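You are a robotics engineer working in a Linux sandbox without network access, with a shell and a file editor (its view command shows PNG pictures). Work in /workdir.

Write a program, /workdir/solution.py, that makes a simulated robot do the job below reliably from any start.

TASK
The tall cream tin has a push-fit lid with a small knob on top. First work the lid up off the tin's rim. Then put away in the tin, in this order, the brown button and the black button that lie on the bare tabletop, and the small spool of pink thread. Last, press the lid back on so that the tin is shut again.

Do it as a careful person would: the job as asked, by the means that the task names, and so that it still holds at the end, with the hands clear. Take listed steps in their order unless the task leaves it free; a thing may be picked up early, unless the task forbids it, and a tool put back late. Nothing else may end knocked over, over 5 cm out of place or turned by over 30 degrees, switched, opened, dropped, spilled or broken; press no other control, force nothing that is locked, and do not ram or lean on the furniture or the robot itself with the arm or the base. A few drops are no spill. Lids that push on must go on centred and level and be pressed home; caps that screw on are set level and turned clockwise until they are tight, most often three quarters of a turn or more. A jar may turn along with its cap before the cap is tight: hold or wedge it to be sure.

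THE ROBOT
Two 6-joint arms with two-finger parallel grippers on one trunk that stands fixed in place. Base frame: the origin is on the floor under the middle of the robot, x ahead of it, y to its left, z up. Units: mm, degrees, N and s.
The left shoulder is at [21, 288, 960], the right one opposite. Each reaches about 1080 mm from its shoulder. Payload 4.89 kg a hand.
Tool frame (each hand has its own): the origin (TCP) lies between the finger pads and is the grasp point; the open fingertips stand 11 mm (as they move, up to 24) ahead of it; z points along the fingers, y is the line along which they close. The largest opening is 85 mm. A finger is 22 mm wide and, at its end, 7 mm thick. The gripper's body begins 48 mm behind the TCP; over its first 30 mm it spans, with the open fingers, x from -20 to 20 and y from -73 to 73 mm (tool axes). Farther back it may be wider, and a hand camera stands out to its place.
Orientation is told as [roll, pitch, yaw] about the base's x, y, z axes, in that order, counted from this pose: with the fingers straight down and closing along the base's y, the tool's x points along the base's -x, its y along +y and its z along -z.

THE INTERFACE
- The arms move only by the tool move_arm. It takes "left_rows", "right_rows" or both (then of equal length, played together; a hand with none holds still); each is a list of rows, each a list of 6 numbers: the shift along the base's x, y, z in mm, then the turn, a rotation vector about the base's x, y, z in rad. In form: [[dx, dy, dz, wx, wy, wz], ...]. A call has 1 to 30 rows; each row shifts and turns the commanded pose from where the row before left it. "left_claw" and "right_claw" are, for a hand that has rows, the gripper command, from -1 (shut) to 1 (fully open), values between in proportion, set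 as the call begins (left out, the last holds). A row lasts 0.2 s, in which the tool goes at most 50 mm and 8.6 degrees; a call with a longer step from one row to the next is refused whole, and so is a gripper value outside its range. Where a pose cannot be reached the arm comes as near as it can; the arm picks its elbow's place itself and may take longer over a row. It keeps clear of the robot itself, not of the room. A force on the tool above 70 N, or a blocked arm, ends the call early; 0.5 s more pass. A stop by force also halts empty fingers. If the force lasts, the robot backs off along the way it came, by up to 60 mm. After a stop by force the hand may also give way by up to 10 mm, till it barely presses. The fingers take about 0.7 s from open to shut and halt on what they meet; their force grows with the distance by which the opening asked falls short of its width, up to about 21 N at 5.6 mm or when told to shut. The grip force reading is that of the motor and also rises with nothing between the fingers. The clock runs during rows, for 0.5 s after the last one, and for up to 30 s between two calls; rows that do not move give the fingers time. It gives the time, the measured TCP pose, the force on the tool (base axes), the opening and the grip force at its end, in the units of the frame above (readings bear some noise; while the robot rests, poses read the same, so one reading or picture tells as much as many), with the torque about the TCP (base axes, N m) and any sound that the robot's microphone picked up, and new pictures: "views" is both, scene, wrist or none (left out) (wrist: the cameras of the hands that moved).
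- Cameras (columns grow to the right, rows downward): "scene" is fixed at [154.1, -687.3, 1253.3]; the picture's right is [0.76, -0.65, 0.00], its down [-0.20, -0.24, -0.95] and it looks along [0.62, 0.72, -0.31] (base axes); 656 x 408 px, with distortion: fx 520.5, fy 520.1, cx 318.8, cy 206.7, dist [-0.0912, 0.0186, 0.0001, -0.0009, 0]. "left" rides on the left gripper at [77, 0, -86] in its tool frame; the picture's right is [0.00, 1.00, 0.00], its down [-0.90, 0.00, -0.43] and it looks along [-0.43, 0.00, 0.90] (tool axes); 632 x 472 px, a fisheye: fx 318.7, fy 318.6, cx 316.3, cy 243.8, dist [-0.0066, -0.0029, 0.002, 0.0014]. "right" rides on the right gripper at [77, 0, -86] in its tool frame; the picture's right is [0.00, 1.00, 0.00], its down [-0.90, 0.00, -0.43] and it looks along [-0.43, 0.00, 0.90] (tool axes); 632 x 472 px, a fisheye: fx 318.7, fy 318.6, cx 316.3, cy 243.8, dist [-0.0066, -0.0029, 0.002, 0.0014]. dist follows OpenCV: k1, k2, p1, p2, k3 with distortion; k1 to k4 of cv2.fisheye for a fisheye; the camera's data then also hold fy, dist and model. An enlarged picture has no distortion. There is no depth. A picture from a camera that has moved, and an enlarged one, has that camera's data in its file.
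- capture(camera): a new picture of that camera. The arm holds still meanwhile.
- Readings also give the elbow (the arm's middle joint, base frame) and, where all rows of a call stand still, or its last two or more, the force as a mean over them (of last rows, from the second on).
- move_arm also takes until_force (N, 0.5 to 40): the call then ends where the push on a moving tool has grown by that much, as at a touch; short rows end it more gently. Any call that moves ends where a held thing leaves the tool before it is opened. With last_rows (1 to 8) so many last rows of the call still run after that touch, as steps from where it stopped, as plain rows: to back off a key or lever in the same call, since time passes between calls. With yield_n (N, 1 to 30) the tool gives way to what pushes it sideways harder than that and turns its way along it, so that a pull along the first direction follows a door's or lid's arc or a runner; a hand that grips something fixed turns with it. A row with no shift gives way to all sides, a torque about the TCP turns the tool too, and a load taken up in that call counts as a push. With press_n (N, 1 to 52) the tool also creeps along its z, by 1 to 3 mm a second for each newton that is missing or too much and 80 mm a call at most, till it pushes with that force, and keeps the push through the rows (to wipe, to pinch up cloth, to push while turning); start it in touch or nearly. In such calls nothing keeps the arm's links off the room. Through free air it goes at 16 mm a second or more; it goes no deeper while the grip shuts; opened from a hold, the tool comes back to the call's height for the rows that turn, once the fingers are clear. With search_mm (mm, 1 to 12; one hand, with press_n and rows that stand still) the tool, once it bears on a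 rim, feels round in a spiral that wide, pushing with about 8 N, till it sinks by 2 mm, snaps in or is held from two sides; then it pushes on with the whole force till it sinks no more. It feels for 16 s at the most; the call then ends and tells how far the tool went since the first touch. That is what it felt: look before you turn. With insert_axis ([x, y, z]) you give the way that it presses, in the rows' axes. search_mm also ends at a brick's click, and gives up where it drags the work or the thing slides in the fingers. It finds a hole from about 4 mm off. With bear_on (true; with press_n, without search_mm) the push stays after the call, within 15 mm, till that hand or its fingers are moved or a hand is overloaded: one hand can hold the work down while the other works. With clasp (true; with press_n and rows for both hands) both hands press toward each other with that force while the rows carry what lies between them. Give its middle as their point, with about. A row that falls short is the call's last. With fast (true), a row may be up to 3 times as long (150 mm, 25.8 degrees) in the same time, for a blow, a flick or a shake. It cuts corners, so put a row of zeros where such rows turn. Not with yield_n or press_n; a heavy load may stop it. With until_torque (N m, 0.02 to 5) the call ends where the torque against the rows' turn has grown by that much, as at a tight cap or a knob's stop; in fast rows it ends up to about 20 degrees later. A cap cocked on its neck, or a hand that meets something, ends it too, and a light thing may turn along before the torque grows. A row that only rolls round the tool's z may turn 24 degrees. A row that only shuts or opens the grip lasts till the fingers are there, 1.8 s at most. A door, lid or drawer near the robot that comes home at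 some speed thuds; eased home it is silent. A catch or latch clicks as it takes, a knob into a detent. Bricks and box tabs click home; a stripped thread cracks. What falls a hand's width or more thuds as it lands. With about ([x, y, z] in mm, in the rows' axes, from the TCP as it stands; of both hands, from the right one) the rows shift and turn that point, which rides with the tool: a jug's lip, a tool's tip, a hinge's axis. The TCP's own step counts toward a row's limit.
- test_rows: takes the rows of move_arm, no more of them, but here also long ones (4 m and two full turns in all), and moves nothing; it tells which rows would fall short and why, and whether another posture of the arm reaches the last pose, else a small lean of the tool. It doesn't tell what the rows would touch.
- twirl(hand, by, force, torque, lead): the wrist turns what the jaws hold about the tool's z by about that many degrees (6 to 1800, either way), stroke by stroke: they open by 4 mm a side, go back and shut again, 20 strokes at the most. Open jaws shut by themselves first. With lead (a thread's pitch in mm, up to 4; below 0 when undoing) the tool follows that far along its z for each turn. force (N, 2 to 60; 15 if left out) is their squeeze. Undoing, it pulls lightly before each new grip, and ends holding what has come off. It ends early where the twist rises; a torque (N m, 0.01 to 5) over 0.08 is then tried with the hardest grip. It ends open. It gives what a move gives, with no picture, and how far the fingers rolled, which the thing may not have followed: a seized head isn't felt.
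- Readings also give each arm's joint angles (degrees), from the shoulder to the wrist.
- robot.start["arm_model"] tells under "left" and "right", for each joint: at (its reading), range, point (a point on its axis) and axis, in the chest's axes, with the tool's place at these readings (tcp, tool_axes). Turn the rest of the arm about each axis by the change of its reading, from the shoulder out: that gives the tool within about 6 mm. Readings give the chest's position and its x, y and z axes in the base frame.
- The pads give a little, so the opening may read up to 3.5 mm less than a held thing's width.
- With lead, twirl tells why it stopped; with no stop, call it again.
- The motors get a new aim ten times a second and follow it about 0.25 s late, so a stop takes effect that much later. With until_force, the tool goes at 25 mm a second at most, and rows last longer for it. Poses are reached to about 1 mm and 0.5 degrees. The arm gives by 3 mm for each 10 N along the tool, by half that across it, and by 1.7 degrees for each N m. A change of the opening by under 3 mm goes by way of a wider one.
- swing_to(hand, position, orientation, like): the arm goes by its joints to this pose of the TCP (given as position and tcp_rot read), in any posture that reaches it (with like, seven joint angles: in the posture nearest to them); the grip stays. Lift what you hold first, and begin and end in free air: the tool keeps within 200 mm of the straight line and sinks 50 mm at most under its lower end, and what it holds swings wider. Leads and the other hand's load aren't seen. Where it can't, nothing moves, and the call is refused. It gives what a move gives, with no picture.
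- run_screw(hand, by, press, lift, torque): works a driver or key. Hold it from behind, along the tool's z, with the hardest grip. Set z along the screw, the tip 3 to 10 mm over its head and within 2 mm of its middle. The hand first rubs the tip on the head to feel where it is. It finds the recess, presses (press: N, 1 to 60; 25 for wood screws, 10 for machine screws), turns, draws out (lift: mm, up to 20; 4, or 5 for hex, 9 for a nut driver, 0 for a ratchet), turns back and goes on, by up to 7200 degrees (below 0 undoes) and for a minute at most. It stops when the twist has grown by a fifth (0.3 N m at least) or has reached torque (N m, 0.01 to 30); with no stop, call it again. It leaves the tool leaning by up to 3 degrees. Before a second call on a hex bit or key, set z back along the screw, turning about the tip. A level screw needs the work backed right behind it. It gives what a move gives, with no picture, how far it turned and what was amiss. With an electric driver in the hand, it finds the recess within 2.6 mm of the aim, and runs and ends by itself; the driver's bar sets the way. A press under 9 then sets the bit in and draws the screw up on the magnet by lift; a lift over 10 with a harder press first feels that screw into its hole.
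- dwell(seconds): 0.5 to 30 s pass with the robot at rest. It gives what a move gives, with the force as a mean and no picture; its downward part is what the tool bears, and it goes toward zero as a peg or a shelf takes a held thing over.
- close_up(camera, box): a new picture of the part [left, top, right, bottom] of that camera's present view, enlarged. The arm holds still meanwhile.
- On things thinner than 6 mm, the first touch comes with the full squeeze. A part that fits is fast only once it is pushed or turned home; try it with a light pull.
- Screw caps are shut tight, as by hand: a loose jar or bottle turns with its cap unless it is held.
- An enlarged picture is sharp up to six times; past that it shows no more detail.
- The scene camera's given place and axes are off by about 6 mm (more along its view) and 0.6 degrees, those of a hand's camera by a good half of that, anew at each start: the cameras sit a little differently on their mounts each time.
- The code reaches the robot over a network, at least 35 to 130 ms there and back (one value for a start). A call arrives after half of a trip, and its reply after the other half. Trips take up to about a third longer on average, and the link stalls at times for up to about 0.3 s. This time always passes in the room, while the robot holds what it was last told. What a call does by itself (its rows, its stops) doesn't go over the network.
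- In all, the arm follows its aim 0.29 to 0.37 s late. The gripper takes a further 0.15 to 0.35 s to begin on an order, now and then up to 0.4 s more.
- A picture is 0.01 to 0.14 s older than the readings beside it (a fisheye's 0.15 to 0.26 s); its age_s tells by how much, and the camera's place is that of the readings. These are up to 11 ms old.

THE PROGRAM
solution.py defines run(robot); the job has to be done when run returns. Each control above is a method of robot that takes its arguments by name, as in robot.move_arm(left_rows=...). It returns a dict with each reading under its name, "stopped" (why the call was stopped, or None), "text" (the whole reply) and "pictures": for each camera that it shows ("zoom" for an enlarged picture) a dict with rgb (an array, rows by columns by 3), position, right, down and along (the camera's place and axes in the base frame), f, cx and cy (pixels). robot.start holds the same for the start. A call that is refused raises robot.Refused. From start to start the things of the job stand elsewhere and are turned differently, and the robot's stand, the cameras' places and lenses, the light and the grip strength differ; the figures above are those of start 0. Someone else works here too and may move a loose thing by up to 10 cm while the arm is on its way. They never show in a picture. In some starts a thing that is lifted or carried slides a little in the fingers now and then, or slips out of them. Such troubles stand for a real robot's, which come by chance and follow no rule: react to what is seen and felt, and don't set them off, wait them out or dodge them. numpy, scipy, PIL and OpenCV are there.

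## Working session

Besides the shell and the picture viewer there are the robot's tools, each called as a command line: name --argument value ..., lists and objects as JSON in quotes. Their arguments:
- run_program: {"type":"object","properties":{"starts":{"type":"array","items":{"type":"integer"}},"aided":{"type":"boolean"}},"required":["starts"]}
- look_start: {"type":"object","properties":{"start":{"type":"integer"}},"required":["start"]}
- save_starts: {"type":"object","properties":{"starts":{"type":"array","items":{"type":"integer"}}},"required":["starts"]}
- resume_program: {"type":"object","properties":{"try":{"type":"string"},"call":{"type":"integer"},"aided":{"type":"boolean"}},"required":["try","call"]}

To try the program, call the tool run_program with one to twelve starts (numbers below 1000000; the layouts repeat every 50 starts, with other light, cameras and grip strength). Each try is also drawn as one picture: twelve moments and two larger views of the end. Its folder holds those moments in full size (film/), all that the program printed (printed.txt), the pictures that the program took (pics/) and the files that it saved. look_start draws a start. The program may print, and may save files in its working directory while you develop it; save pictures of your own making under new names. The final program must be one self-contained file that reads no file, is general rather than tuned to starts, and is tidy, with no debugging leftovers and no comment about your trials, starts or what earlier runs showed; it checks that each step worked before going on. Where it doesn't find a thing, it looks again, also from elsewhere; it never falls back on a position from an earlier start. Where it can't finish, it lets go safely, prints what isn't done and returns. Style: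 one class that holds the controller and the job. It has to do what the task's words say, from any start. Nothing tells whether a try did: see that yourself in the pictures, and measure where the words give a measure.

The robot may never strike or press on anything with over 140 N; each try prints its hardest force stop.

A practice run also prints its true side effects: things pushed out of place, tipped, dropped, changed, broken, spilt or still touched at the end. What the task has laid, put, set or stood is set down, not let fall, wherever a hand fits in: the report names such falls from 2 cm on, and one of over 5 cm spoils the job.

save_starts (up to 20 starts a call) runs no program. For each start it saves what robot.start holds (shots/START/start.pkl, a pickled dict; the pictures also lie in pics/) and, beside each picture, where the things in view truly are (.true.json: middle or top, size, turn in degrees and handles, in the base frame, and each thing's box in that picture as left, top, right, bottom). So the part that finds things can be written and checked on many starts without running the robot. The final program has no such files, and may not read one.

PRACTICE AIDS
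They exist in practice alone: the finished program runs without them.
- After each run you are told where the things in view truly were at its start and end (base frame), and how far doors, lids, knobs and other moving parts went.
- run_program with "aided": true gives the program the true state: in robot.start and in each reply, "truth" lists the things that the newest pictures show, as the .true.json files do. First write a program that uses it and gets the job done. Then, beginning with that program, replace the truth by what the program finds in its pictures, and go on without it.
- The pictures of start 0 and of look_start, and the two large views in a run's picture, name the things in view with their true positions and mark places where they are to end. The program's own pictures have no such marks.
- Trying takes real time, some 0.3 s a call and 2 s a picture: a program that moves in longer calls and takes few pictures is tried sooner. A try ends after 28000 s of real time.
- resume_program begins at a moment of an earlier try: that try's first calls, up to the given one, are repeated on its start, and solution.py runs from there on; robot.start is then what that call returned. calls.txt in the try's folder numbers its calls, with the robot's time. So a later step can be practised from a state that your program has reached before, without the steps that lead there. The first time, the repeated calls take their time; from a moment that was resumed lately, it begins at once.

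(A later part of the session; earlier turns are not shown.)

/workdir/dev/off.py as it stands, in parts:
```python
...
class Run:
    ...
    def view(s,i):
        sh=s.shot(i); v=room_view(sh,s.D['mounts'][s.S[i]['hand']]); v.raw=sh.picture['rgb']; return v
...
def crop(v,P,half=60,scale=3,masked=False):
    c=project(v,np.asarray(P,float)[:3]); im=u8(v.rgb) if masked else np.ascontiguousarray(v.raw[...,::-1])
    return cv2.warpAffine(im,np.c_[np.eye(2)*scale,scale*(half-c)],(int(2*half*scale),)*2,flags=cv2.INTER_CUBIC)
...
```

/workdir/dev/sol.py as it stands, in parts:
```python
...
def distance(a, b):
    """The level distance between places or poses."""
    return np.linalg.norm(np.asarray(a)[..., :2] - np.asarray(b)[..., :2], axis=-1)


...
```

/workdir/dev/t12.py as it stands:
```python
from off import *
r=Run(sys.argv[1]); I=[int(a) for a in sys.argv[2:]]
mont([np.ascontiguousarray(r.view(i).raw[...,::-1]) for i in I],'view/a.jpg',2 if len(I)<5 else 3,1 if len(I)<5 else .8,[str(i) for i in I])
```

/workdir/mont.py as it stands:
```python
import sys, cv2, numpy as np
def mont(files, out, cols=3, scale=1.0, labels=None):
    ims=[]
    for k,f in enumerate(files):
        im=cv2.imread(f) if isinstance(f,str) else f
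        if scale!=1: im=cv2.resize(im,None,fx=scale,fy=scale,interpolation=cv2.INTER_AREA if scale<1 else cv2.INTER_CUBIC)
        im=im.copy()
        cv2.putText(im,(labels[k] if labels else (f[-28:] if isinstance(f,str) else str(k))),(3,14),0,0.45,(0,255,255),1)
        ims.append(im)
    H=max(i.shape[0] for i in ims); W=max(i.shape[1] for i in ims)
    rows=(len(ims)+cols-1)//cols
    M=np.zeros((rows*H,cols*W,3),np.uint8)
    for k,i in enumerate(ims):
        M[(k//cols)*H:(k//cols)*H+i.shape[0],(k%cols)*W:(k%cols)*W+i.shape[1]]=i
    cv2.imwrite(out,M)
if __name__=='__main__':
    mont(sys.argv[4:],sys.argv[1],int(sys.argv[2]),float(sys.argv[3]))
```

```bash
cd /workdir; head -40 runs/014_start5/trace.txt | cut -c1-190; for r in runs/014_start*; do echo $r; grep -A3 "\[0. 0. 8.\]" $r/trace.txt | head -3 | cut -c12-190 | sed 's/  */ /g'; done
```

```text
  0    0.0  survey 
 26   28.6     spot #7x8 lid [817.5 -25.1 881.    0.   -0. ] err [-0.5 -1.1] tz 903.0 tilt 0
 26   28.6     spot #7x8 spool [832.5 267.  781.5   0.   -0. ] err [ 1.5 -1. ] tz 781.0 tilt 0
 26   28.6     spot #7x8 black button [713.2 -61.6 760.   -0.    0. ] err [-0.8 -1.6] tz 762.0 tilt 0
 26   28.6     spot #7x8 brown button [771.5 155.  760.    0.   -0. ] err [ 0.5 -1. ] tz 762.0 tilt 0
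 26   28.6  open_tin 
 26   28.6   pick_up ['lid', ['right']]
 26   28.6    plan_grasp -> {'name': 'lid', 'hand': 'right', 'pose': '[817.5 -25.1 933.4  27.5   0.    0. ]', 'tilt': 0.0, 'width': 21, 'cost': 4.2}
 29   37.2      spot #8x1 lid [817.9 -24.7 881.   -0.   -0. ] err [-0.1 -0.7] tz 903.0 tilt 0
 29   37.2      spot #8x1 brown button [771.7 152.7 760.    0.   -0. ] err [ 0.7 -3.3] tz 762.0 tilt 0
 29   37.2      spot #8x1 black button [713.5 -61.9 760.    0.    0. ] err [-0.5 -1.9] tz 762.0 tilt 0
 29   37.2    plan_grasp -> {'name': 'lid', 'hand': 'right', 'pose': '[817.9 -24.7 933.4  27.5   0.    0. ]', 'tilt': 0.0, 'width': 21, 'cost': 4.2}
 33   40.2      spot #9x1 lid [817.9 -24.6 881.    0.    0. ] err [-0.1 -0.6] tz 903.0 tilt 0
 33   40.2      spot #9x1 brown button [771.8 152.4 760.    0.   -0. ] err [ 0.8 -3.6] tz 762.0 tilt 0
 33   40.2      spot #9x1 black button [713.6 -61.8 760.   -0.   -0. ] err [-0.4 -1.8] tz 762.0 tilt 0
 33   40.2    close_on [{'name': 'lid', 'hand': 'right', 'pose': '[817.9 -24.7 933.4  27.5   0.    0. ]', 'tilt': 0.0, 'width': 21, 'cost': 4.2}]
 34   41.5       . r [  0.2  -0.1 -19. ] [817.4 -24.9 960.3  27.5   0.2  -0.2] w 48.1 F [1.3, 0.4, 0.0] T [0.02, 0.01, 0.03]  
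 35   43.8       . r [  0.5   0.3 -26.9] [819.1 -24.8 933.3  28.    0.3   0.3] w 48.1 F [0.0, 0.3, -0.5] T [0.01, 0.01, 0.0]  
 36   45.9       . r [0. 0. 0.] [818.9 -24.8 933.4  28.    0.2   0.3] w 21.1 F [-0.08, 0.36, 0.11] T [-0.03, 0.0, -0.04]  
 37   47.5     . r [0. 0. 8.] [819.2 -25.  941.   28.    0.    0.4] w 21.1 F [-0.1, -0.2, -0.4] T [0.03, -0.01, 0.01]  pop
 38   49.0     . r [0. 0. 0.] [819.3 -25.  941.   28.    0.    0.4] w 21.1 F [0.04, -0.05, -0.49] T [-0.03, 0.03, -0.02]  
 39   50.4     . r [ 0.  0. 18.] [818.4 -24.8 958.6  28.    0.    0.4] w 21.1 F [-0.5, -1.0, -1.1] T [0.02, -0.01, 0.02]  
 39   50.4   set_down 
 39   50.4    plan_set_down -> ['[ 914. -280.  760.]', '[ 914.  -280.   812.4    9.3    0.     0. ]']
 40   51.5      . r [0.  0.  7.8] [818.5 -25.9 966.6  28.    0.    0.4] w 21.1 F [-0.1, 0.0, -0.9] T [-0.02, -0.01, 0.02]  
 41   54.2      . r [  95.5 -254.1   -0.2] [ 913.8 -277.9  966.6    9.3   -0.1   -0.2] w 21.1 F [-0.1, 0.2, -1.1] T [0.0, 0.01, -0.01]  
 42   55.6      . r [   0.2   -2.1 -132.2] [ 913.4 -279.3  915.2    9.4    0.1   -0.2] w 0.1 F [-0.1, 0.8, -0.1] T [-0.05, -0.01, -0.05] stopped in row 5 (right hand): the held  
 43   57.0      . r [0. 0. 0.] [ 913.5 -279.8  912.8    9.3   -0.1   -0.2] w 0.1 F [0.25, 0.04, -0.07] T [0.01, 0.04, 0.03]  
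 43   57.0   set_down -> False
 43   57.0   search ['lid', '[ 913.5 -279.8  912.8    9.3   -0.1   -0.2]']
 50   66.3      spot #11x2 lid [ 977.  -232.5  881.    -0.     0. ] err [ 70.  -30.5] tz 782.0 tilt 180 BIGERR
 50   66.3  put_away ['brown button']
 50   66.3   pick_up ['brown button', ['left', 'right']]
 50   66.3    plan_grasp -> {'name': 'brown button', 'hand': 'right', 'pose': '[771.2 152.  784.6  38.8   1.6   1.3]', 'tilt': 2.0, 'width': 22, 'cost': 6.4}
 53   70.9      spot #12x1 spool [833.  267.6 781.5   0.   -0. ] err [ 2.  -0.4] tz 781.0 tilt 0
 53   70.9      spot #12x1 brown button [770.7 153.5 760.   -0.    0. ] err [-0.3 -2.5] tz 762.0 tilt 0
 53   70.9      spot #12x1 black button unseen [[771.0, 156.0, 762.0], [714.0, -60.0, 762.0]]
 53   70.9    plan_grasp -> {'name': 'brown button', 'hand': 'right', 'pose': '[770.1 153.1 784.6  38.9   1.6   1.3]', 'tilt': 2.0, 'width': 22, 'cost': 6.4}
 57   74.9      spot #13x1 spool unseen [[831.0, 268.0, 781.0]]
 57   74.9      spot #13x1 brown button [770.7 155.5 760.    0.   -0. ] err [-0.3 -0.5] tz 762.0 tilt 0
runs/014_start1
 . r [0. 0. 8.] [ 909.4 -168.5 942.3 16.6 3. 0.8] w 20.3 F [-0.7, -1.2, -0.3] T [0.01, 0.0, 0.02] 
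 . r [0. 0. 0.] [ 909.4 -168.5 942.1 16.6 3. 0.8] w 20.3 F [0.11, 0.24, -0.52] T [0.04, 0.0, 0.0] 
 . r [ 0. 0. 18.] [ 910.3 -169.2 957.9 16.6 3. 0.8] w 20.3 F [0.0, -0.2, -0.9] T [0.02, 0.0, -0.02] 
runs/014_start10
 . r [0. 0. 8.] [ 881.3 -172.4 941.3 16.7 0. -0.1] w 20.7 F [-0.9, 0.4, -0.3] T [-0.02, -0.01, 0.0] 
 . r [0. 0. 0.] [ 881.3 -172.4 941.1 16.7 0. -0.1] w 20.7 F [-0.08, 0.19, -0.74] T [0.02, -0.01, 0.02] 
 . r [ 0. 0. 18.] [ 881.5 -172.4 960.1 16.7 0. -0.1] w 20.7 F [1.1, 0.5, -0.5] T [0.0, -0.03, -0.01] 
runs/014_start11
 . r [0. 0. 8.] [ 849.9 -152.6 941.5 18.9 0.6 -0.1] w 20.1 F [-0.2, 0.1, 0.3] T [0.02, -0.03, 0.0] 
 . r [0. 0. 0.] [ 849.9 -152.4 941.5 18.9 0.6 -0.1] w 20.1 F [-0.07, -0.01, -0.49] T [-0.03, -0.03, -0.04] 
 . r [ 0. 0. 18.] [ 850.7 -152. 959.1 18.9 0.6 -0.1] w 20.1 F [0.2, -0.5, -1.2] T [0.01, 0.0, 0.0] 
runs/014_start12
 . r [0. 0. 8.] [894.8 -79.3 942.5 22.3 6.5 2.8] w 20.3 F [0.6, -0.3, -0.7] T [-0.01, 0.0, -0.04] 
 . r [0. 0. 0.] [894.9 -79.4 942.4 22.3 6.5 2.8] w 20.3 F [0.04, 0.01, -0.6] T [0.02, 0.0, 0.0] 
 . r [ 0. 0. 18.] [895. -80.6 960.3 22.3 6.5 2.8] w 20.3 F [-0.3, -0.4, -1.6] T [0.06, -0.05, 0.0] 
runs/014_start13
 . r [0. 0. 8.] [829.2 -78.8 941.3 23.8 0.4 -0.1] w 20.8 F [-0.7, -0.9, -0.5] T [0.01, 0.0, 0.01] 
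 . r [0. 0. 0.] [829.2 -78.9 941.1 23.8 0.4 -0.1] w 20.8 F [-0.04, 0.04, -0.64] T [0.0, 0.01, 0.03] 
 . r [ 0. 0. 18.] [829.7 -77.7 959.1 23.8 0.4 -0.1] w 20.8 F [0.1, -0.6, -0.1] T [-0.02, 0.0, 0.04] 
runs/014_start14
 . r [0. 0. 8.] [ 940.4 -203.1 941.6 13.8 7.8 2.2] w 20.8 F [0.6, -0.9, -1.5] T [0.04, -0.01, -0.04] 
 . r [0. 0. 0.] [ 940.3 -203.1 941.6 13.8 7.8 2.2] w 20.8 F [0.07, 0.03, -0.78] T [-0.01, 0.04, -0.01] 
 . r [ 0. 0. 18.] [ 939.4 -202.5 959.8 13.8 7.8 2.2] w 20.8 F [0.3, 0.4, 0.3] T [0.05, 0.01, -0.01] 
runs/014_start15
 . r [0. 0. 8.] [ 751.6 -124.1 941.3 23.3 0.3 0. ] w 21.5 F [0.1, 0.6, 0.5] T [0.02, 0.02, 0.01] 
 . r [0. 0. 0.] [ 751.6 -124.1 941.3 23.2 0.3 0. ] w 21.5 F [-0.05, -0.13, -0.39] T [0.02, 0.0, 0.0] 
 . r [ 0. 0. 18.] [ 752.2 -123.9 959.5 23.3 0.3 0. ] w 21.5 F [0.6, 0.0, -1.1] T [0.0, -0.01, 0.0] 
runs/014_start2
 . r [0. 0. 8.] [ 772.9 -290.5 941.5 10.8 -0.4 -0.3] w 20.6 F [-0.5, -0.6, -0.8] T [-0.04, -0.02, -0.03] 
 . r [0. 0. 0.] [ 772.8 -290.3 941.5 10.8 -0.4 -0.3] w 20.6 F [0.13, -0.05, -0.67] T [0.02, 0.01, 0.02] 
 . r [ 0. 0. 18.] [ 772.4 -290.5 959.9 10.8 -0.3 -0.3] w 20.6 F [-0.1, -0.2, -0.9] T [0.01, -0.02, 0.01] 
runs/014_start4
 . r [0. 0. 8.] [867.9 -31.9 942.7 25.5 5.4 2.6] w 20.9 F [0.6, 0.7, -1.3] T [-0.03, 0.0, 0.0] pop
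 . r [0. 0. 0.] [868. -31.9 942.7 25.5 5.4 2.6] w 20.9 F [-0.1, -0.05, -0.65] T [-0.02, -0.04, -0.03] 
 . r [ 0. 0. 18.] [867.8 -31.7 959.9 25.5 5.5 2.6] w 20.9 F [-0.1, -0.2, -0.1] T [0.02, 0.04, 0.0] 
runs/014_start5
 . r [0. 0. 8.] [819.2 -25. 941. 28. 0. 0.4] w 21.1 F [-0.1, -0.2, -0.4] T [0.03, -0.01, 0.01] pop
 . r [0. 0. 0.] [819.3 -25. 941. 28. 0. 0.4] w 21.1 F [0.04, -0.05, -0.49] T [-0.03, 0.03, -0.02] 
 . r [ 0. 0. 18.] [818.4 -24.8 958.6 28. 0. 0.4] w 21.1 F [-0.5, -1.0, -1.1] T [0.02, -0.01, 0.02] 
runs/014_start6
 . r [0. 0. 8.] [972.1 -46.3 942.4 22.2 24.1 9.8] w 20.5 F [0.7, -0.5, -0.4] T [-0.01, 0.0, -0.02] pop
 . r [0. 0. 0.] [972.1 -46.3 942.4 22.2 24.1 9.8] w 20.5 F [-0.03, 0.07, -0.6] T [-0.01, -0.02, -0.01] 
 . r [ 0. 0. 18.] [971.7 -46.6 960.7 22.2 24.1 9.8] w 20.5 F [0.0, 0.0, -1.5] T [0.0, 0.03, -0.01] 
runs/014_start9
 . r [0. 0. 8.] [ 865. -188.1 941.2 16.1 -0.2 0.1] w 20.7 F [-0.5, 0.2, -1.1] T [-0.03, 0.0, 0.0] 
 . r [0. 0. 0.] [ 865. -188. 941.2 16.1 -0.2 0.1] w 20.7 F [0.31, -0.08, -0.66] T [-0.03, -0.01, -0.01] 
 . r [ 0. 0. 18.] [ 865. -188.2 960.1 16.1 -0.2 0.1] w 20.7 F [-0.2, -0.4, -0.7] T [-0.01, 0.0, -0.01] 
```

```bash
cd /workdir; for r in runs/014_start*; do [ $r = runs/014_start5 ] && continue; echo $r; grep "MISS\|BIGERR\|lid fit\|-> False\|search\|the held" $r/trace.txt | sed 's/  */ /g' | cut -c1-150; done
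```

```text
runs/014_start1
 60 86.1 . r [0. 0. 0.] [874.9 -28.1 811.5 25.5 0.2 -0.1] w 0.0 F [-0.39, 0.28, -0.16] T [0.01, -0.02, -0.02] stopped in row 2 (right hand): the held 
 60 86.1 lower_into_tin -> False
 60 86.1 search ['brown button', '[874.9 -28.1 811.5 25.5 0.2 -0.1]']
 67 96.6 spot #13x2 tin MISS [[911.0, -169.0, 827.0]]
 74 105.2 spot #15x1 tin MISS [[911.0, -169.0, 827.0]]
122 185.8 spot #21x1 tin MISS [[911.0, -169.0, 827.0]]
167 257.9 spot #27x1 tin MISS [[911.0, -169.0, 827.0]]
194 299.0 spot #31x1 tin MISS [[911.0, -169.0, 827.0]]
 lid fit [-0.4 0.7 1.1 -1.1 1. ] 0.9 at [ 924. -276.7 913. ] [([924.0, -277.0, 934.0], 1)]
runs/014_start10
 48 68.1 spot #10x1 tin MISS [[881.0, -173.0, 827.0]]
 56 78.4 . r [0. 0. 0.] [903.8 25.8 787.4 27.7 10.5 5.3] w 0.0 F [-0.31, -0.09, 1.76] T [0.0, 0.01, 0.01] stopped in row 4 (right hand): the held 
 57 80.8 close_on -> False
 61 85.0 spot #12x1 tin MISS [[881.0, -173.0, 827.0]]
 65 89.3 spot #13x1 black button MISS [[926.0, 8.0, 762.0], [801.0, 96.0, 762.0]]
120 173.2 spot #21x1 spool MISS [[908.0, 361.0, 781.0]]
145 216.3 spot #25x1 tin MISS [[881.0, -173.0, 827.0]]
171 256.9 spot #29x1 tin MISS [[881.0, -173.0, 827.0]]
 lid fit [-0.1 0.6 1.3 -0.9 -0. ] 0.96 at [ 894.2 -283. 914.5] [([894.0, -284.0, 935.0], 0)]
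runs/014_start11
 26 33.5 spot #7x8 spool MISS [[922.0, 127.0, 781.0]]
 26 33.5 spot #7x8 black button [1118.1 -160.7 760. 0. -0. ] err [ 264.1 -111.7] tz 762.0 tilt 0 BIGERR
 29 43.1 spot #8x1 brown button MISS [[854.0, -49.0, 762.0], [812.0, 70.0, 762.0]]
 33 46.4 spot #9x1 brown button MISS [[854.0, -49.0, 762.0], [812.0, 70.0, 762.0]]
 33 46.4 spot #9x1 black button [921.5 97.9 760. -0. 0. ] err [109.5 27.9] tz 762.0 tilt 0 BIGERR
 75 116.9 spot #14x1 tin MISS [[850.0, -153.0, 827.0]]
 79 121.3 spot #15x1 tin MISS [[850.0, -153.0, 827.0]]
103 161.0 spot #18x1 spool MISS [[922.0, 127.0, 781.0]]
124 196.2 spot #21x1 tin MISS [[850.0, -153.0, 827.0]]
150 236.5 spot #25x1 tin MISS [[850.0, -153.0, 827.0]]
 lid fit [0.5 0.7 0.3 0.2 0.1] 0.92 at [ 868.5 -263.2 914.4] [([868.0, -264.0, 935.0], 0)]
runs/014_start12
 26 34.5 spot #7x8 spool MISS [[781.0, 423.0, 781.0]]
 26 34.5 spot #7x8 black button [1116.6 -62.7 760. -0. 0. ] err [ 256.6 -228.7] tz 762.0 tilt 0 BIGERR
 71 109.2 spot #13x1 tin MISS [[897.0, -79.0, 827.0]]
119 183.8 spot #19x1 tin MISS [[897.0, -79.0, 827.0]]
166 260.9 spot #25x1 tin MISS [[897.0, -79.0, 827.0]]
193 300.6 spot #29x1 tin MISS [[897.0, -79.0, 827.0]]
 lid fit [-0. 0.3 0.6 -1.4 -1.2] 0.9 at [ 921.6 -185.8 912.6] [([922.0, -186.0, 934.0], 0)]
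runs/014_start13
 26 27.1 spot #7x8 spool MISS [[714.0, 104.0, 781.0]]
 29 37.4 spot #8x1 black button [710. 71.3 760. -0. 0. ] err [ -6. 121.3] tz 762.0 tilt 0 BIGERR
 33 40.5 spot #9x1 black button [710.6 68.6 760. 0. 0. ] err [ -5.4 118.6] tz 762.0 tilt 0 BIGERR
 50 72.8 spot #10x1 tin MISS [[830.0, -79.0, 827.0]]
 82 117.5 spot #15x1 tin MISS [[830.0, -79.0, 827.0]]
106 157.6 spot #18x1 tin MISS [[830.0, -79.0, 827.0]]
118 178.9 . l [140. -23.4 -0.8] [813.8 89.2 889. -44. -0.2 0.1] w 0.0 F [-0.3, -0.1, -0.3] T [-0.02, 0.05, 0.02] stopped in row 9 (left hand): the hel
119 180.3 lower_into_tin -> False
119 180.3 search ['spool', '[813.3 89.7 889. -44. -0.2 0.1]']
 lid fit [-0.8 0. 1.8 -2.1 -1.8] 0.91 at [ 856.5 -188.8 915.9] [([857.0, -189.0, 936.0], 1)]
runs/014_start14
 71 108.5 spot #13x1 tin MISS [[942.0, -202.0, 827.0]]
 98 149.2 spot #17x1 tin MISS [[942.0, -202.0, 827.0]]
151 232.1 spot #25x1 tin MISS [[942.0, -202.0, 827.0]]
 lid fit [ 0.8 0.2 0.5 -0.1 -0.7] 0.78 at [ 951.6 -313.7 913.7] [([951.0, -314.0, 935.0], 1)]
runs/014_start15
 26 31.1 spot #7x8 black button [1119. -60.2 760. -0. -0. ] err [260. -12.2] tz 762.0 tilt 0 BIGERR
 29 39.0 spot #8x1 brown button MISS [[859.0, -48.0, 762.0], [862.0, 299.0, 762.0]]
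 33 42.0 spot #9x1 brown button MISS [[859.0, -48.0, 762.0], [862.0, 299.0, 762.0]]
 52 71.4 spot #11x1 tin MISS [[752.0, -124.0, 827.0]]
103 151.2 spot #18x1 tin MISS [[752.0, -124.0, 827.0]]
134 198.6 spot #23x1 tin MISS [[752.0, -124.0, 827.0]]
 lid fit [ 1. 0.5 1.2 -1.9 -0.7] 0.92 at [ 778.1 -233. 914.7] [([778.0, -233.0, 936.0], 0)]
runs/014_start2
 52 69.9 spot #11x1 tin MISS [[774.0, -290.0, 827.0]]
 75 104.1 spot #14x1 tin MISS [[774.0, -290.0, 827.0]]
140 194.4 spot #25x1 tin MISS [[774.0, -290.0, 827.0]]
 lid fit [-1. 3.1 1.9 -2.8 4.2] 0.92 at [ 773.6 -399.3 914.5] [([774.0, -401.0, 935.0], 4)]
runs/014_start4
 26 29.2 spot #7x8 black button [1067.3 -59.8 760. -0. 0. ] err [ 382.3 -199.8] tz 762.0 tilt 0 BIGERR
 lid fit [ 0.3 0.4 1.8 -1.2 -0.6] 0.86 at [ 900.4 -138.5 914.3] [([901.0, -139.0, 935.0], 0)]
runs/014_start6
 49 74.1 spot #10x1 tin MISS [[980.0, -43.0, 827.0]]
 67 104.7 spot #12x1 tin MISS [[980.0, -43.0, 827.0]]
103 158.1 spot #18x1 tin MISS [[980.0, -43.0, 827.0]]
121 190.2 spot #20x1 lid MISS [[975.0, -219.0, 782.0]]
167 265.8 spot #26x1 tin MISS [[980.0, -43.0, 827.0]]
193 304.9 spot #30x1 tin MISS [[980.0, -43.0, 827.0]]
 lid fit [ 0. 0.5 0.6 -1.7 0.2] 0.74 at [1004. -152.2 914.2] [([1004.0, -152.0, 936.0], 1)]
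runs/014_start9
 61 89.0 . r [ 0. 0. 133.4] [853.5 -27.8 945.3 26.2 1.6 0.7] w 0.0 F [0.6, -0.5, 0.5] T [0.0, 0.0, 0.02] stopped in row 7 (right hand): the held 
 62 90.5 lower_into_tin -> False
 62 90.5 search ['brown button', '[853.5 -27.8 945.3 26.2 1.6 0.7]']
 69 100.1 spot #13x2 tin MISS [[864.0, -188.0, 827.0]]
 76 109.0 spot #15x1 tin MISS [[864.0, -188.0, 827.0]]
104 151.3 spot #19x1 tin MISS [[864.0, -188.0, 827.0]]
137 204.5 . r [ 0. 0. 130.8] [830.6 -28.5 947.5 27.1 -0.2 0.2] w 0.0 F [0.7, 0.4, 0.2] T [0.01, 0.0, 0.02] stopped in row 7 (right hand): the held 
138 206.1 lower_into_tin -> False
138 206.1 search ['spool', '[829.8 -28.8 948.6 27.1 -0.1 0.3]']
145 215.5 spot #25x2 tin MISS [[864.0, -188.0, 827.0]]
148 222.7 spot #26x1 tin MISS [[864.0, -188.0, 827.0]]
178 270.7 spot #31x1 tin MISS [[864.0, -188.0, 827.0]]
 lid fit [-1.7 -0. 0.8 -1.5 0.2] 0.92 at [ 874.1 -300. 915.1] [([874.0, -300.0, 937.0], 0)]
```

```bash
cd /workdir; grep -c pop runs/014_*/trace.txt | tr '\n' ' '; grep -h "pop" runs/014_*/trace.txt | sed 's/  */ /g' | cut -c1-60; sed -n '40,$p' runs/014_start5/trace.txt | grep "lid\|the held\|thud" | sed 's/  */ /g' | cut -c1-170 | head -30; python3 dev/t12.py 014_start5 9 10 11; sed -n 40,46p runs/014_start5/calls.txt | cut -c1-400
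```

```text
runs/014_start1/trace.txt:1 runs/014_start10/trace.txt:1 runs/014_start11/trace.txt:1 runs/014_start12/trace.txt:1 runs/014_start13/trace.txt:1 runs/014_start14/trace.txt:1 runs/014_start15/trace.txt:1 runs/014_start2/trace.txt:1 runs/014_start4/trace.txt:1 runs/014_start5/trace.txt:1 runs/014_start6/trace.txt:1 runs/014_start9/trace.txt:1  36 50.1 . r [0. 0. 0.] [ 909.7 -168.6 933.7 16.6 3. 0.8] w 
 36 47.6 . r [0. 0. 0.] [ 881.6 -172.3 933. 16.7 0. -0.1] w 
 36 52.2 . r [0. 0. 0.] [ 850.5 -152.2 932.8 18.9 0.6 -0.1] 
 36 52.9 . r [0. 0. 0.] [895.6 -79.5 934.1 22.3 6.5 2.8] w 2
 37 47.0 . r [0. 0. 0.] [829.9 -79.1 931.2 23.8 0.4 -0.1] w 
 36 48.9 . r [0. 0. 0.] [ 940.3 -203. 933.5 13.8 7.8 2.2] w 
 36 47.4 . r [0. 0. 0.] [ 751.6 -124.2 933.4 23.2 0.3 0. ] w
 36 46.8 . r [0. 0. 0.] [ 772.8 -290.6 933.2 10.8 -0.4 -0.3]
 37 47.8 . r [0. 0. 8.] [867.9 -31.9 942.7 25.5 5.4 2.6] w 2
 37 47.5 . r [0. 0. 8.] [819.2 -25. 941. 28. 0. 0.4] w 21.1 
 37 51.0 . r [0. 0. 8.] [972.1 -46.3 942.4 22.2 24.1 9.8] w 
 37 49.5 . r [0. 0. 0.] [ 864.1 -188.4 933.6 16.1 -0.2 0.1] 
134 187.8 . l [ -37.6 -199.2 0. ] [795. 68.7 898.2 -25.8 -0.1 0.3] w 6.1 F [-0.3, -0.5, -0.4] T [0.03, 0.0, -0.02] thud
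135 188.7 . l [0. 0. 0.] [794.6 68.7 898.1 -25.9 -0. 0.1] w 0.0 F [0.35, 0.04, 0.33] T [0.0, -0.03, 0.02] stopped in row 3 (left hand): the held t 
168 242.2 pick_up ['lid', ['right']]
168 242.2 plan_grasp -> {'name': 'lid', 'hand': 'right', 'pose': '[ 907. -202. 812.4 14.4 0. 0. ]', 'tilt': 0.0, 'width': 21, 'cost': 4.2}
172 247.7 spot #31x1 lid MISS [[943.0, -251.0, 783.0]]
172 247.7 plan_grasp -> {'name': 'lid', 'hand': 'right', 'pose': '[ 943. -251. 813.4 10.8 0. 0. ]', 'tilt': 0.0, 'width': 21, 'cost': 4.2}
176 251.7 spot #32x1 lid [ 971. -233.1 760. -0. -0. ] err [28. 17.9] tz 783.0 tilt 149 BIGERR
176 251.7 close_on [{'name': 'lid', 'hand': 'right', 'pose': '[ 943. -251. 813.4 10.8 0. 0. ]', 'tilt': 0.0, 'width': 21, 'cost': 4.2}]
180 259.0 plan_grasp -> {'name': 'lid', 'hand': 'right', 'pose': '[ 943. -251. 813.4 10.8 0. 0. ]', 'tilt': 0.0, 'width': 21, 'cost': 4.2}
184 262.6 spot #33x1 lid [1025.9 -344. 760. 0. 0. ] err [ 93.9 -97. ] tz 782.0 tilt 180 BIGERR
184 262.6 plan_grasp -> {'name': 'lid', 'hand': 'right', 'pose': '[ 932. -247. 812.4 11.2 0. 0. ]', 'tilt': 0.0, 'width': 21, 'cost': 4.2}
188 266.3 spot #34x1 lid MISS [[932.0, -247.0, 782.0]]
188 266.3 close_on [{'name': 'lid', 'hand': 'right', 'pose': '[ 932. -247. 812.4 11.2 0. 0. ]', 'tilt': 0.0, 'width': 21, 'cost': 4.2}]
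193 274.8 plan_grasp -> {'name': 'lid', 'hand': 'right', 'pose': '[ 932. -247. 812.4 11.2 0. 0. ]', 'tilt': 0.0, 'width': 21, 'cost': 4.2}
197 278.4 spot #35x1 lid [1023.4 -342.5 760. -0. -0. ] err [ 90.4 -94.5] tz 782.0 tilt 180 BIGERR
197 278.4 plan_grasp -> {'name': 'lid', 'hand': 'right', 'pose': '[ 933. -248. 812.4 11.1 0. 0. ]', 'tilt': 0.0, 'width': 21, 'cost': 4.2}
201 282.0 spot #36x1 lid [1005.4 -351.2 760. 0. -0. ] err [ 72.4 -103.2] tz 782.0 tilt 180 BIGERR
201 282.0 close_on [{'name': 'lid', 'hand': 'right', 'pose': '[ 933. -248. 812.4 11.1 0. 0. ]', 'tilt': 0.0, 'width': 21, 'cost': 4.2}]
205 289.6 plan_grasp -> {'name': 'lid', 'hand': 'right', 'pose': '[ 933. -248. 812.4 11.1 0. 0. ]', 'tilt': 0.0, 'width': 21, 'cost': 4.2}
209 293.2 spot #37x1 lid [1025. -344.2 760. 0. -0. ] err [ 92. -98.2] tz 782.0 tilt 180 BIGERR
209 293.2 plan_grasp -> {'name': 'lid', 'hand': 'right', 'pose': '[ 933. -246. 812.4 11.3 0. 0. ]', 'tilt': 0.0, 'width': 21, 'cost': 4.2}
213 296.9 spot #38x1 lid MISS [[933.0, -246.0, 782.0]]
213 296.9 close_on [{'name': 'lid', 'hand': 'right', 'pose': '[ 933. -246. 812.4 11.3 0. 0. ]', 'tilt': 0.0, 'width': 21, 'cost': 4.2}]
217 304.7 plan_grasp -> {'name': 'lid', 'hand': 'right', 'pose': '[ 933. -246. 812.4 11.3 0. 0. ]', 'tilt': 0.0, 'width': 21, 'cost': 4.2}
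221 308.3 spot #39x1 lid MISS [[932.0, -243.0, 782.0]]
221 308.3 plan_grasp -> {'name': 'lid', 'hand': 'right', 'pose': '[ 932. -243. 812.4 11.5 0. 0. ]', 'tilt': 0.0, 'width': 21, 'cost': 4.2}
225 311.9 spot #40x1 lid MISS [[932.0, -243.0, 782.0]]
225 311.9 close_on [{'name': 'lid', 'hand': 'right', 'pose': '[ 932. -243. 812.4 11.5 0. 0. ]', 'tilt': 0.0, 'width': 21, 'cost': 4.2}]
229 320.1 plan_grasp -> {'name': 'lid', 'hand': 'right', 'pose': '[ 932. -243. 812.4 11.5 0. 0. ]', 'tilt': 0.0, 'width': 21, 'cost': 4.2}
233 323.8 spot #41x1 lid [1024.2 -343.1 760. 0. -0. ] err [ 90.2 -89.1] tz 782.0 tilt 180 BIGERR
40 51.5 s move_arm
41 54.2 s move_arm
42 55.6 s move_arm
43 57.0 s move_arm
44 58.3 s move_arm
45 60.6 s move_arm
46 61.5 s move_arm
```

View /workdir/view/a.jpg

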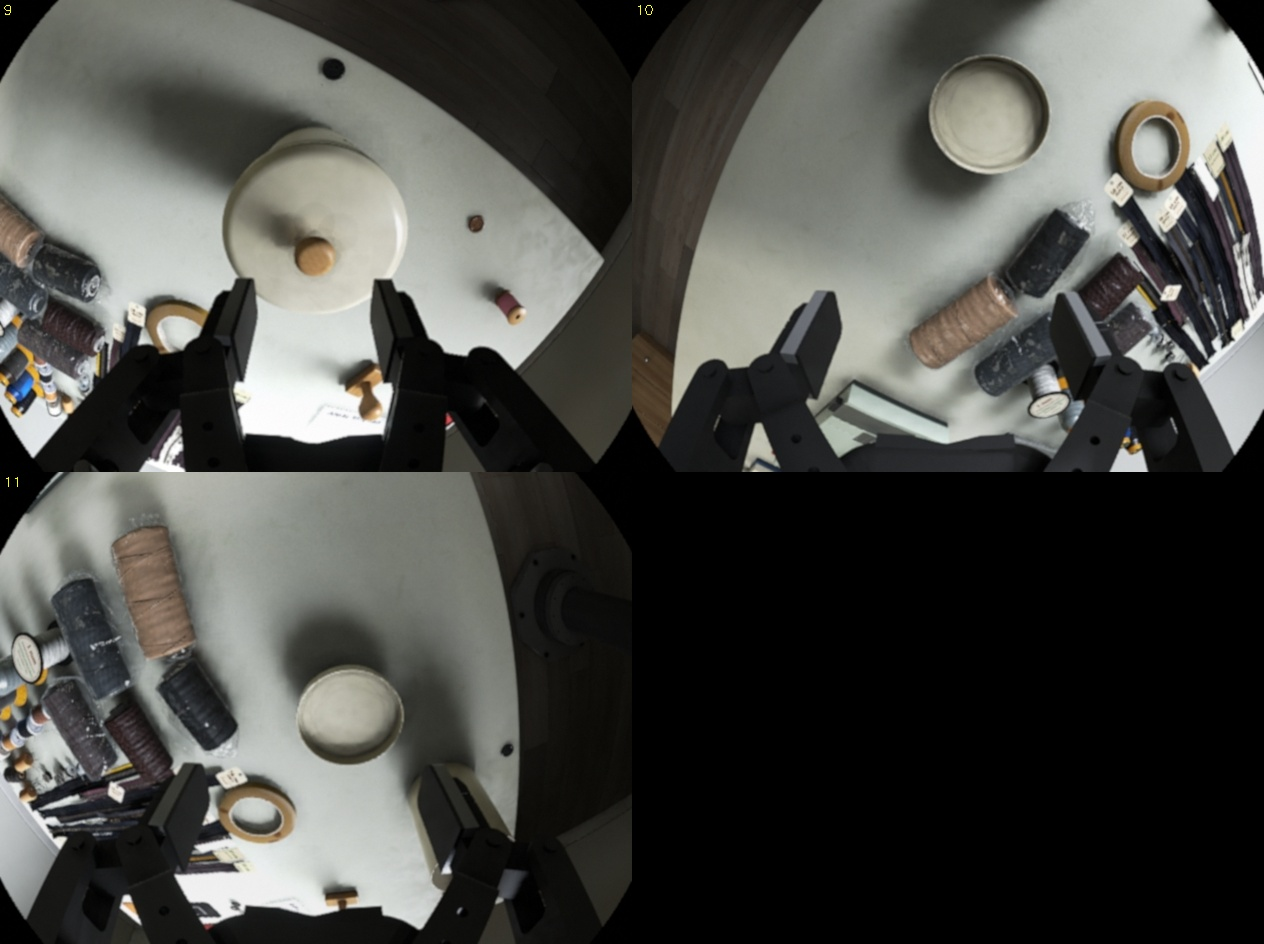

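View /workdir/runs/014_start5/film.png

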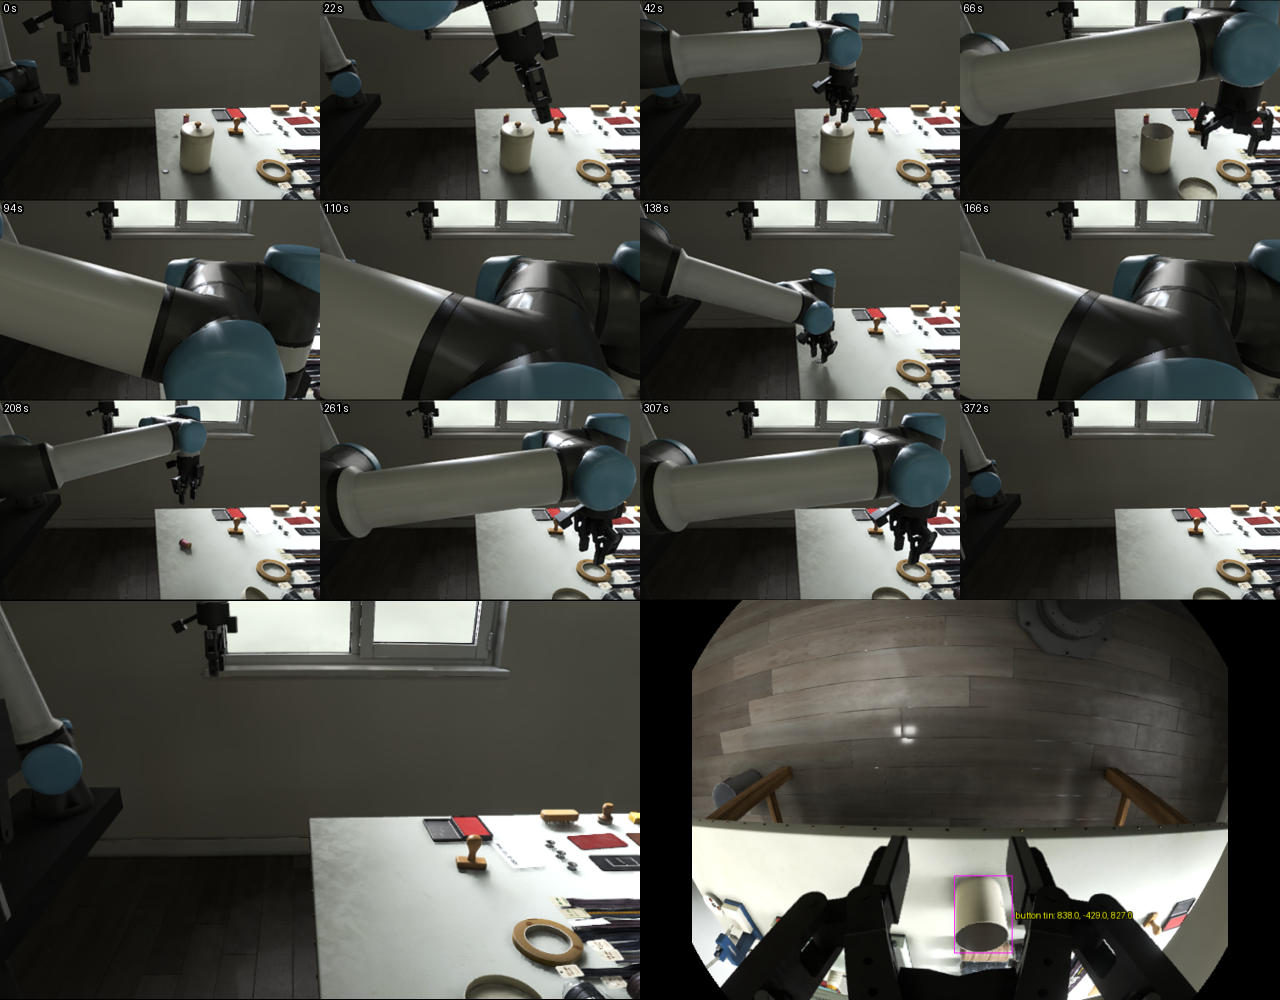

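```bash
cd /workdir
sed -n '/put_away..brown/,/put_away..black/p' runs/014_start10/trace.txt | sed 's/  */ /g' | cut -c1-170 | head -42; grep -h -A7 "close_on.*button" runs/014*/trace.txt runs/013*/trace.txt | grep "\[0. 0. 0.\]" | sed 's/  */ /g;s/\[ /[/g' | awk '{print $10,$11,$12,$13,$15,$19}' | tr '\n' ';'
```

```text
784.3 32.9 -0.3 0.1] 21.5 0.67];784.7 26.4 0.1 -0.3] 21.7 0.06];784.5 -13.2 1.9 -0.6] 21.9 0.35];784. 27.4 0. -0.1] 21.7 0.95];787.4 27.7 10.5 5.3] 0.0 1.76];786.3 27.7 10.4 5.2] 40.1 0.73];786.5 26.1 12.6 6.2] 21.5 0.46];784.5 15. -0.2 -0.1] 21.8 -0.01];785.1 -64.9 1.7 -3.6] 21.8 -0.03];784.8 33.1 -0.3 0.3] 21.8 0.28];784.7 -17.8 0.1 -0.4] 21.7 0.24];784.2 33.4 0. 0. w 0.21,;784.5 -5.1 0. 0. w -0.09,;784.7 33.6 0. 0.1] 21.5 -0.04];784.7 -35.3 0. 0. w -0.07,;786.2 -88.1 0.6 -14.1] 21.8 1.43];784.4 -18.4 0.1 -0. w 0.02,;784.8 28. 0.1 0.3] 21.9 0.06];784.2 24.5 0.3 0.1] 21.7 0.03];784.4 85.2 -0.1 0.3] 21.9 0.01];784.8 -8.6 0.2 -0.2] 21.6 0.29];784.3 29.5 -0. -0.1] 21.9 0.2];784.6 22.5 -0.2 -0.4] 21.4 0.08];784.6 -24.5 0.2 -0.2] 22.0 -0.11];784.5 -25. 0.3 0.3] 21.6 0.18];784.8 39.2 1.5 1.3] 21.8 0.32];784.4 28.6 -0.1 0. w 0.02,;784.4 28.6 -0.1 0. w -0.05,;784.5 40.2 0. 0. w -0.08,;786.4 -18.4 11.4 -3.9] 21.5 -0.03];784.5 20.7 0. 0.2] 21.8 0.28];786.7 -63.2 11.1 -21.3] 21.7 -0.09];784.7 18.4 -0.2 0.2] 22.3 -0.11];784.8 35.3 1.8 1.3] 21.8 0.11];784.6 26.2 -0. 0.1] 21.3 0.07];784.2 31.4 -0. -0.1] 21.8 0.02];784.3 84. -0.1 -0.1] 21.3 -0.01];784.7 -19.8 0.2 -0.4] 22.0 0.39];784.6 32.7 -0.2 -0.2] 21.7 0.21];784.7 30. -0.1 -0. w -0.14,;784.6 20.8 0. 0.2] 21.9 0.1];785.9 -33.5 6.6 -4.6] 22.0 -0.04];784. -48.3 0.1 -0.1] 22.1 0.33];784.5 19.9 0.1 0.1] 21.6 0.17];784.8 -32.8 0.1 0.4] 21.4 0.06];784.4 18.1 0.1 -0.2] 22.0 0.01];785.3 27.3 1.7 1. w 0.02,;
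```

```bash
cd /workdir; sed -n '/put_away ..brown/,/put_away ..black/p' runs/014_start10/trace.txt | sed 's/  */ /g' | cut -c1-170 | head -32; python3 - <<'E'
import sys; sys.path.insert(0,'dev')
from off import *
r=Run('014_start10'); ims=[]
for i in (10,11,12,13):
    v=r.view(i); ims.append(crop(v,[905,25,762],70,3))
mont(ims,'view/a.jpg',4,1)
E
```

```text
 44 62.2 put_away ['brown button']
 44 62.2 pick_up ['brown button', ['left', 'right']]
 44 62.2 plan_grasp -> {'name': 'brown button', 'hand': 'right', 'pose': '[905.1 27.8 786. 27.9 10.6 5.6]', 'tilt': 12.0, 'width': 22, 'cost': 16.4}
 48 68.1 spot #10x1 tin MISS [[881.0, -173.0, 827.0]]
 48 68.1 spot #10x1 brown button [904.6 26.1 760. 0. -0. ] err [-0.4 1.1] tz 762.0 tilt 0
 48 68.1 spot #10x1 black button [799.8 96.7 760. -0. -0. ] err [-1.2 0.7] tz 762.0 tilt 0
 48 68.1 plan_grasp -> {'name': 'brown button', 'hand': 'right', 'pose': '[904.5 26.1 786. 27.8 10.6 5.6]', 'tilt': 12.0, 'width': 22, 'cost': 16.4}
 52 72.5 spot #11x1 tin unseen [[881.0, -173.0, 827.0]]
 52 72.5 spot #11x1 brown button [904.7 25.5 760. -0. -0. ] err [-0.3 0.5] tz 762.0 tilt 0
 52 72.5 spot #11x1 black button [799.3 93.8 760. 0. 0. ] err [-1.7 -2.2] tz 762.0 tilt 0
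 52 72.5 close_on [{'name': 'brown button', 'hand': 'right', 'pose': '[904.5 26.1 786. 27.8 10.6 5.6]', 'tilt': 12.0, 'width': 22, 'cost': 16.4}]
 53 74.1 . r [ -0.9 -1.2 -36.2] [904.6 25.5 794.1 28.2 10.6 5.8] w 40.4 F [0.0, -0.2, -0.4] T [0.01, -0.02, 0.0] 
 54 75.8 . r [ 0.1 0. -14.1] [904.7 25.9 784.3 27.7 10.7 5.6] w 40.4 F [0.2, 0.0, 1.2] T [-0.02, -0.02, -0.01] stopped in row 4 (right hand): the force 
 55 76.8 . r [0. 0. 1.9] [904.9 25.9 785.6 27.7 10.7 5.7] w 40.4 F [-0.6, -0.5, 0.5] T [0.0, -0.01, -0.01] 
 56 78.4 . r [0. 0. 0.] [903.8 25.8 787.4 27.7 10.5 5.3] w 0.0 F [-0.31, -0.09, 1.76] T [0.0, 0.01, 0.01] stopped in row 4 (right hand): the held 
 57 80.8 . r [0. 0. 0.] [904.1 26.3 786.3 27.7 10.4 5.2] w 40.1 F [-0.02, 0.1, 0.73] T [-0.01, 0.0, -0.01] 
 57 80.8 close_on -> False
 57 80.8 plan_grasp -> {'name': 'brown button', 'hand': 'right', 'pose': '[904.7 25.5 786. 27.8 10.6 5.6]', 'tilt': 12.0, 'width': 22, 'cost': 16.4}
 61 85.0 spot #12x1 tin MISS [[881.0, -173.0, 827.0]]
 61 85.0 spot #12x1 brown button [924.7 8.6 760. 0. 0. ] err [-1.3 0.6] tz 762.0 tilt 0
 61 85.0 spot #12x1 black button [799.6 96.3 760. -0. -0. ] err [-1.4 0.3] tz 762.0 tilt 0
 61 85.0 plan_grasp -> {'name': 'brown button', 'hand': 'right', 'pose': '[924.7 8.6 786.2 26.4 12.5 6.2]', 'tilt': 14.0, 'width': 22, 'cost': 18.4}
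 65 89.3 spot #13x1 tin unseen [[881.0, -173.0, 827.0]]
 65 89.3 spot #13x1 brown button [925.4 8.6 760. -0. -0. ] err [-0.6 0.6] tz 762.0 tilt 0
 65 89.3 spot #13x1 black button MISS [[926.0, 8.0, 762.0], [801.0, 96.0, 762.0]]
 65 89.3 close_on [{'name': 'brown button', 'hand': 'right', 'pose': '[924.7 8.6 786.2 26.4 12.5 6.2]', 'tilt': 14.0, 'width': 22, 'cost': 18.4}]
 66 90.9 . r [ 1.2 -0.1 -36.1] [925.7 8.9 794.1 26.1 12.4 6.2] w 40.1 F [-0.2, -0.4, 0.7] T [0.02, 0.0, -0.02] 
 67 92.6 . r [ -0.2 -0.3 -13.9] [925.4 8.8 784.6 26.1 12.5 6.1] w 40.1 F [-0.2, -0.4, 1.2] T [-0.02, -0.01, 0.03] stopped in row 4 (right hand): the force 
 68 93.6 . r [0. 0. 1.9] [926.2 8. 786.4 26.1 12.5 6.1] w 40.1 F [-0.3, 0.1, -0.2] T [-0.01, 0.01, -0.02] 
 69 95.6 . r [0. 0. 0.] [925.7 8.4 786.5 26.1 12.6 6.2] w 21.5 F [0.19, 0.11, 0.46] T [-0.02, 0.0, -0.03] 
 69 95.6 lower_into_tin 
 69 95.6 plan_lift -> [914. -16. 786.2 25.3 12.7 6. ]
```

View /workdir/view/a.jpg

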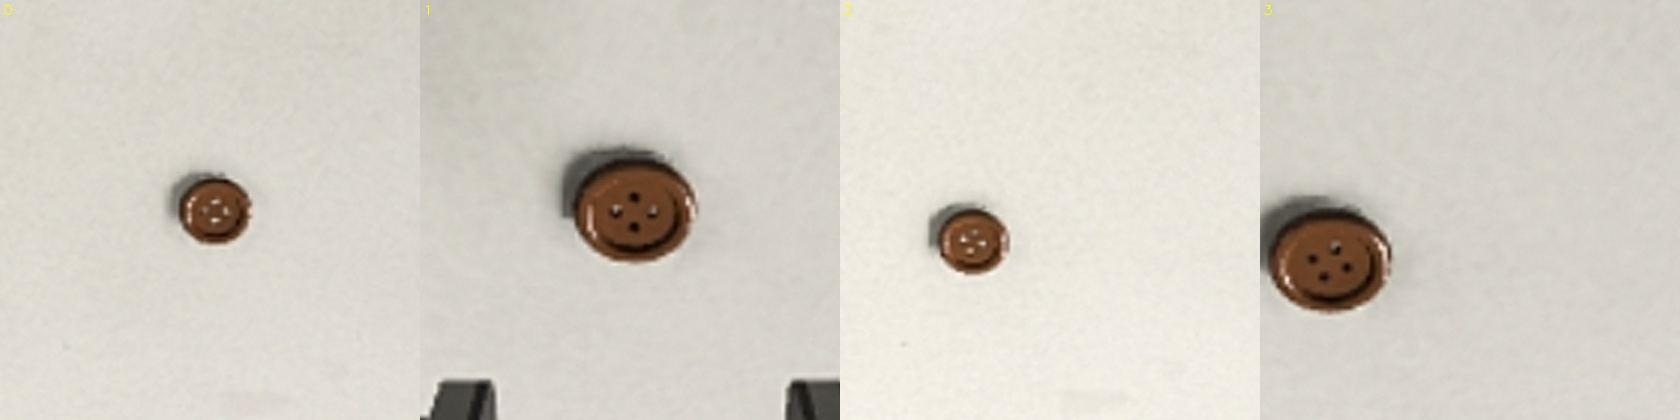

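```bash
cd /workdir; python3 - <<'E'
import sys; sys.path.insert(0,'dev')
from off import *
ims=[];L=[]
for n,i,p,h in [(11,8,[854,-49,762],50),(11,9,[854,-49,762],50),(15,8,[859,-48,762],50),(15,9,[859,-48,762],50),(10,13,[801,96,762],50),(10,21,[908,361,781],50),(11,18,[922,127,781],50),(6,20,[975,-219,782],100),(13,8,[710,71,762],50),(11,9,[921,98,762],50),
  (11,5,[1118,-160,762],50),(11,6,[1118,-160,762],50),(4,6,[1067,-60,762],50),(15,6,[1119,-60,762],50),(12,2,[1116,-62,762],50)]:
    r=Run(f'014_start{n}'); v=r.view(i); ims.append(crop(v,p,h,150/h)); L.append(f'{n}#{i}')
mont(ims,'view/a.jpg',5,1,L)
ims=[];L=[]
for n in (1,2,4,6,9,10,11,12):
    r=Run(f'014_start{n}')
    for i,s in enumerate(r.S):
        if i>8 and s['width']>80 and abs(s['pose'][2]-963)<25 and 'tin' in s['at'] and distance(s['pose'],s['at']['tin'])<110:
            v=r.view(i); ims.append(crop(v,s['at']['tin'],65,1.9)); L.append(f'{n}#{i}')
mont(ims,'view/b.jpg',6,1,L)
E
```

```text
(no output)
```

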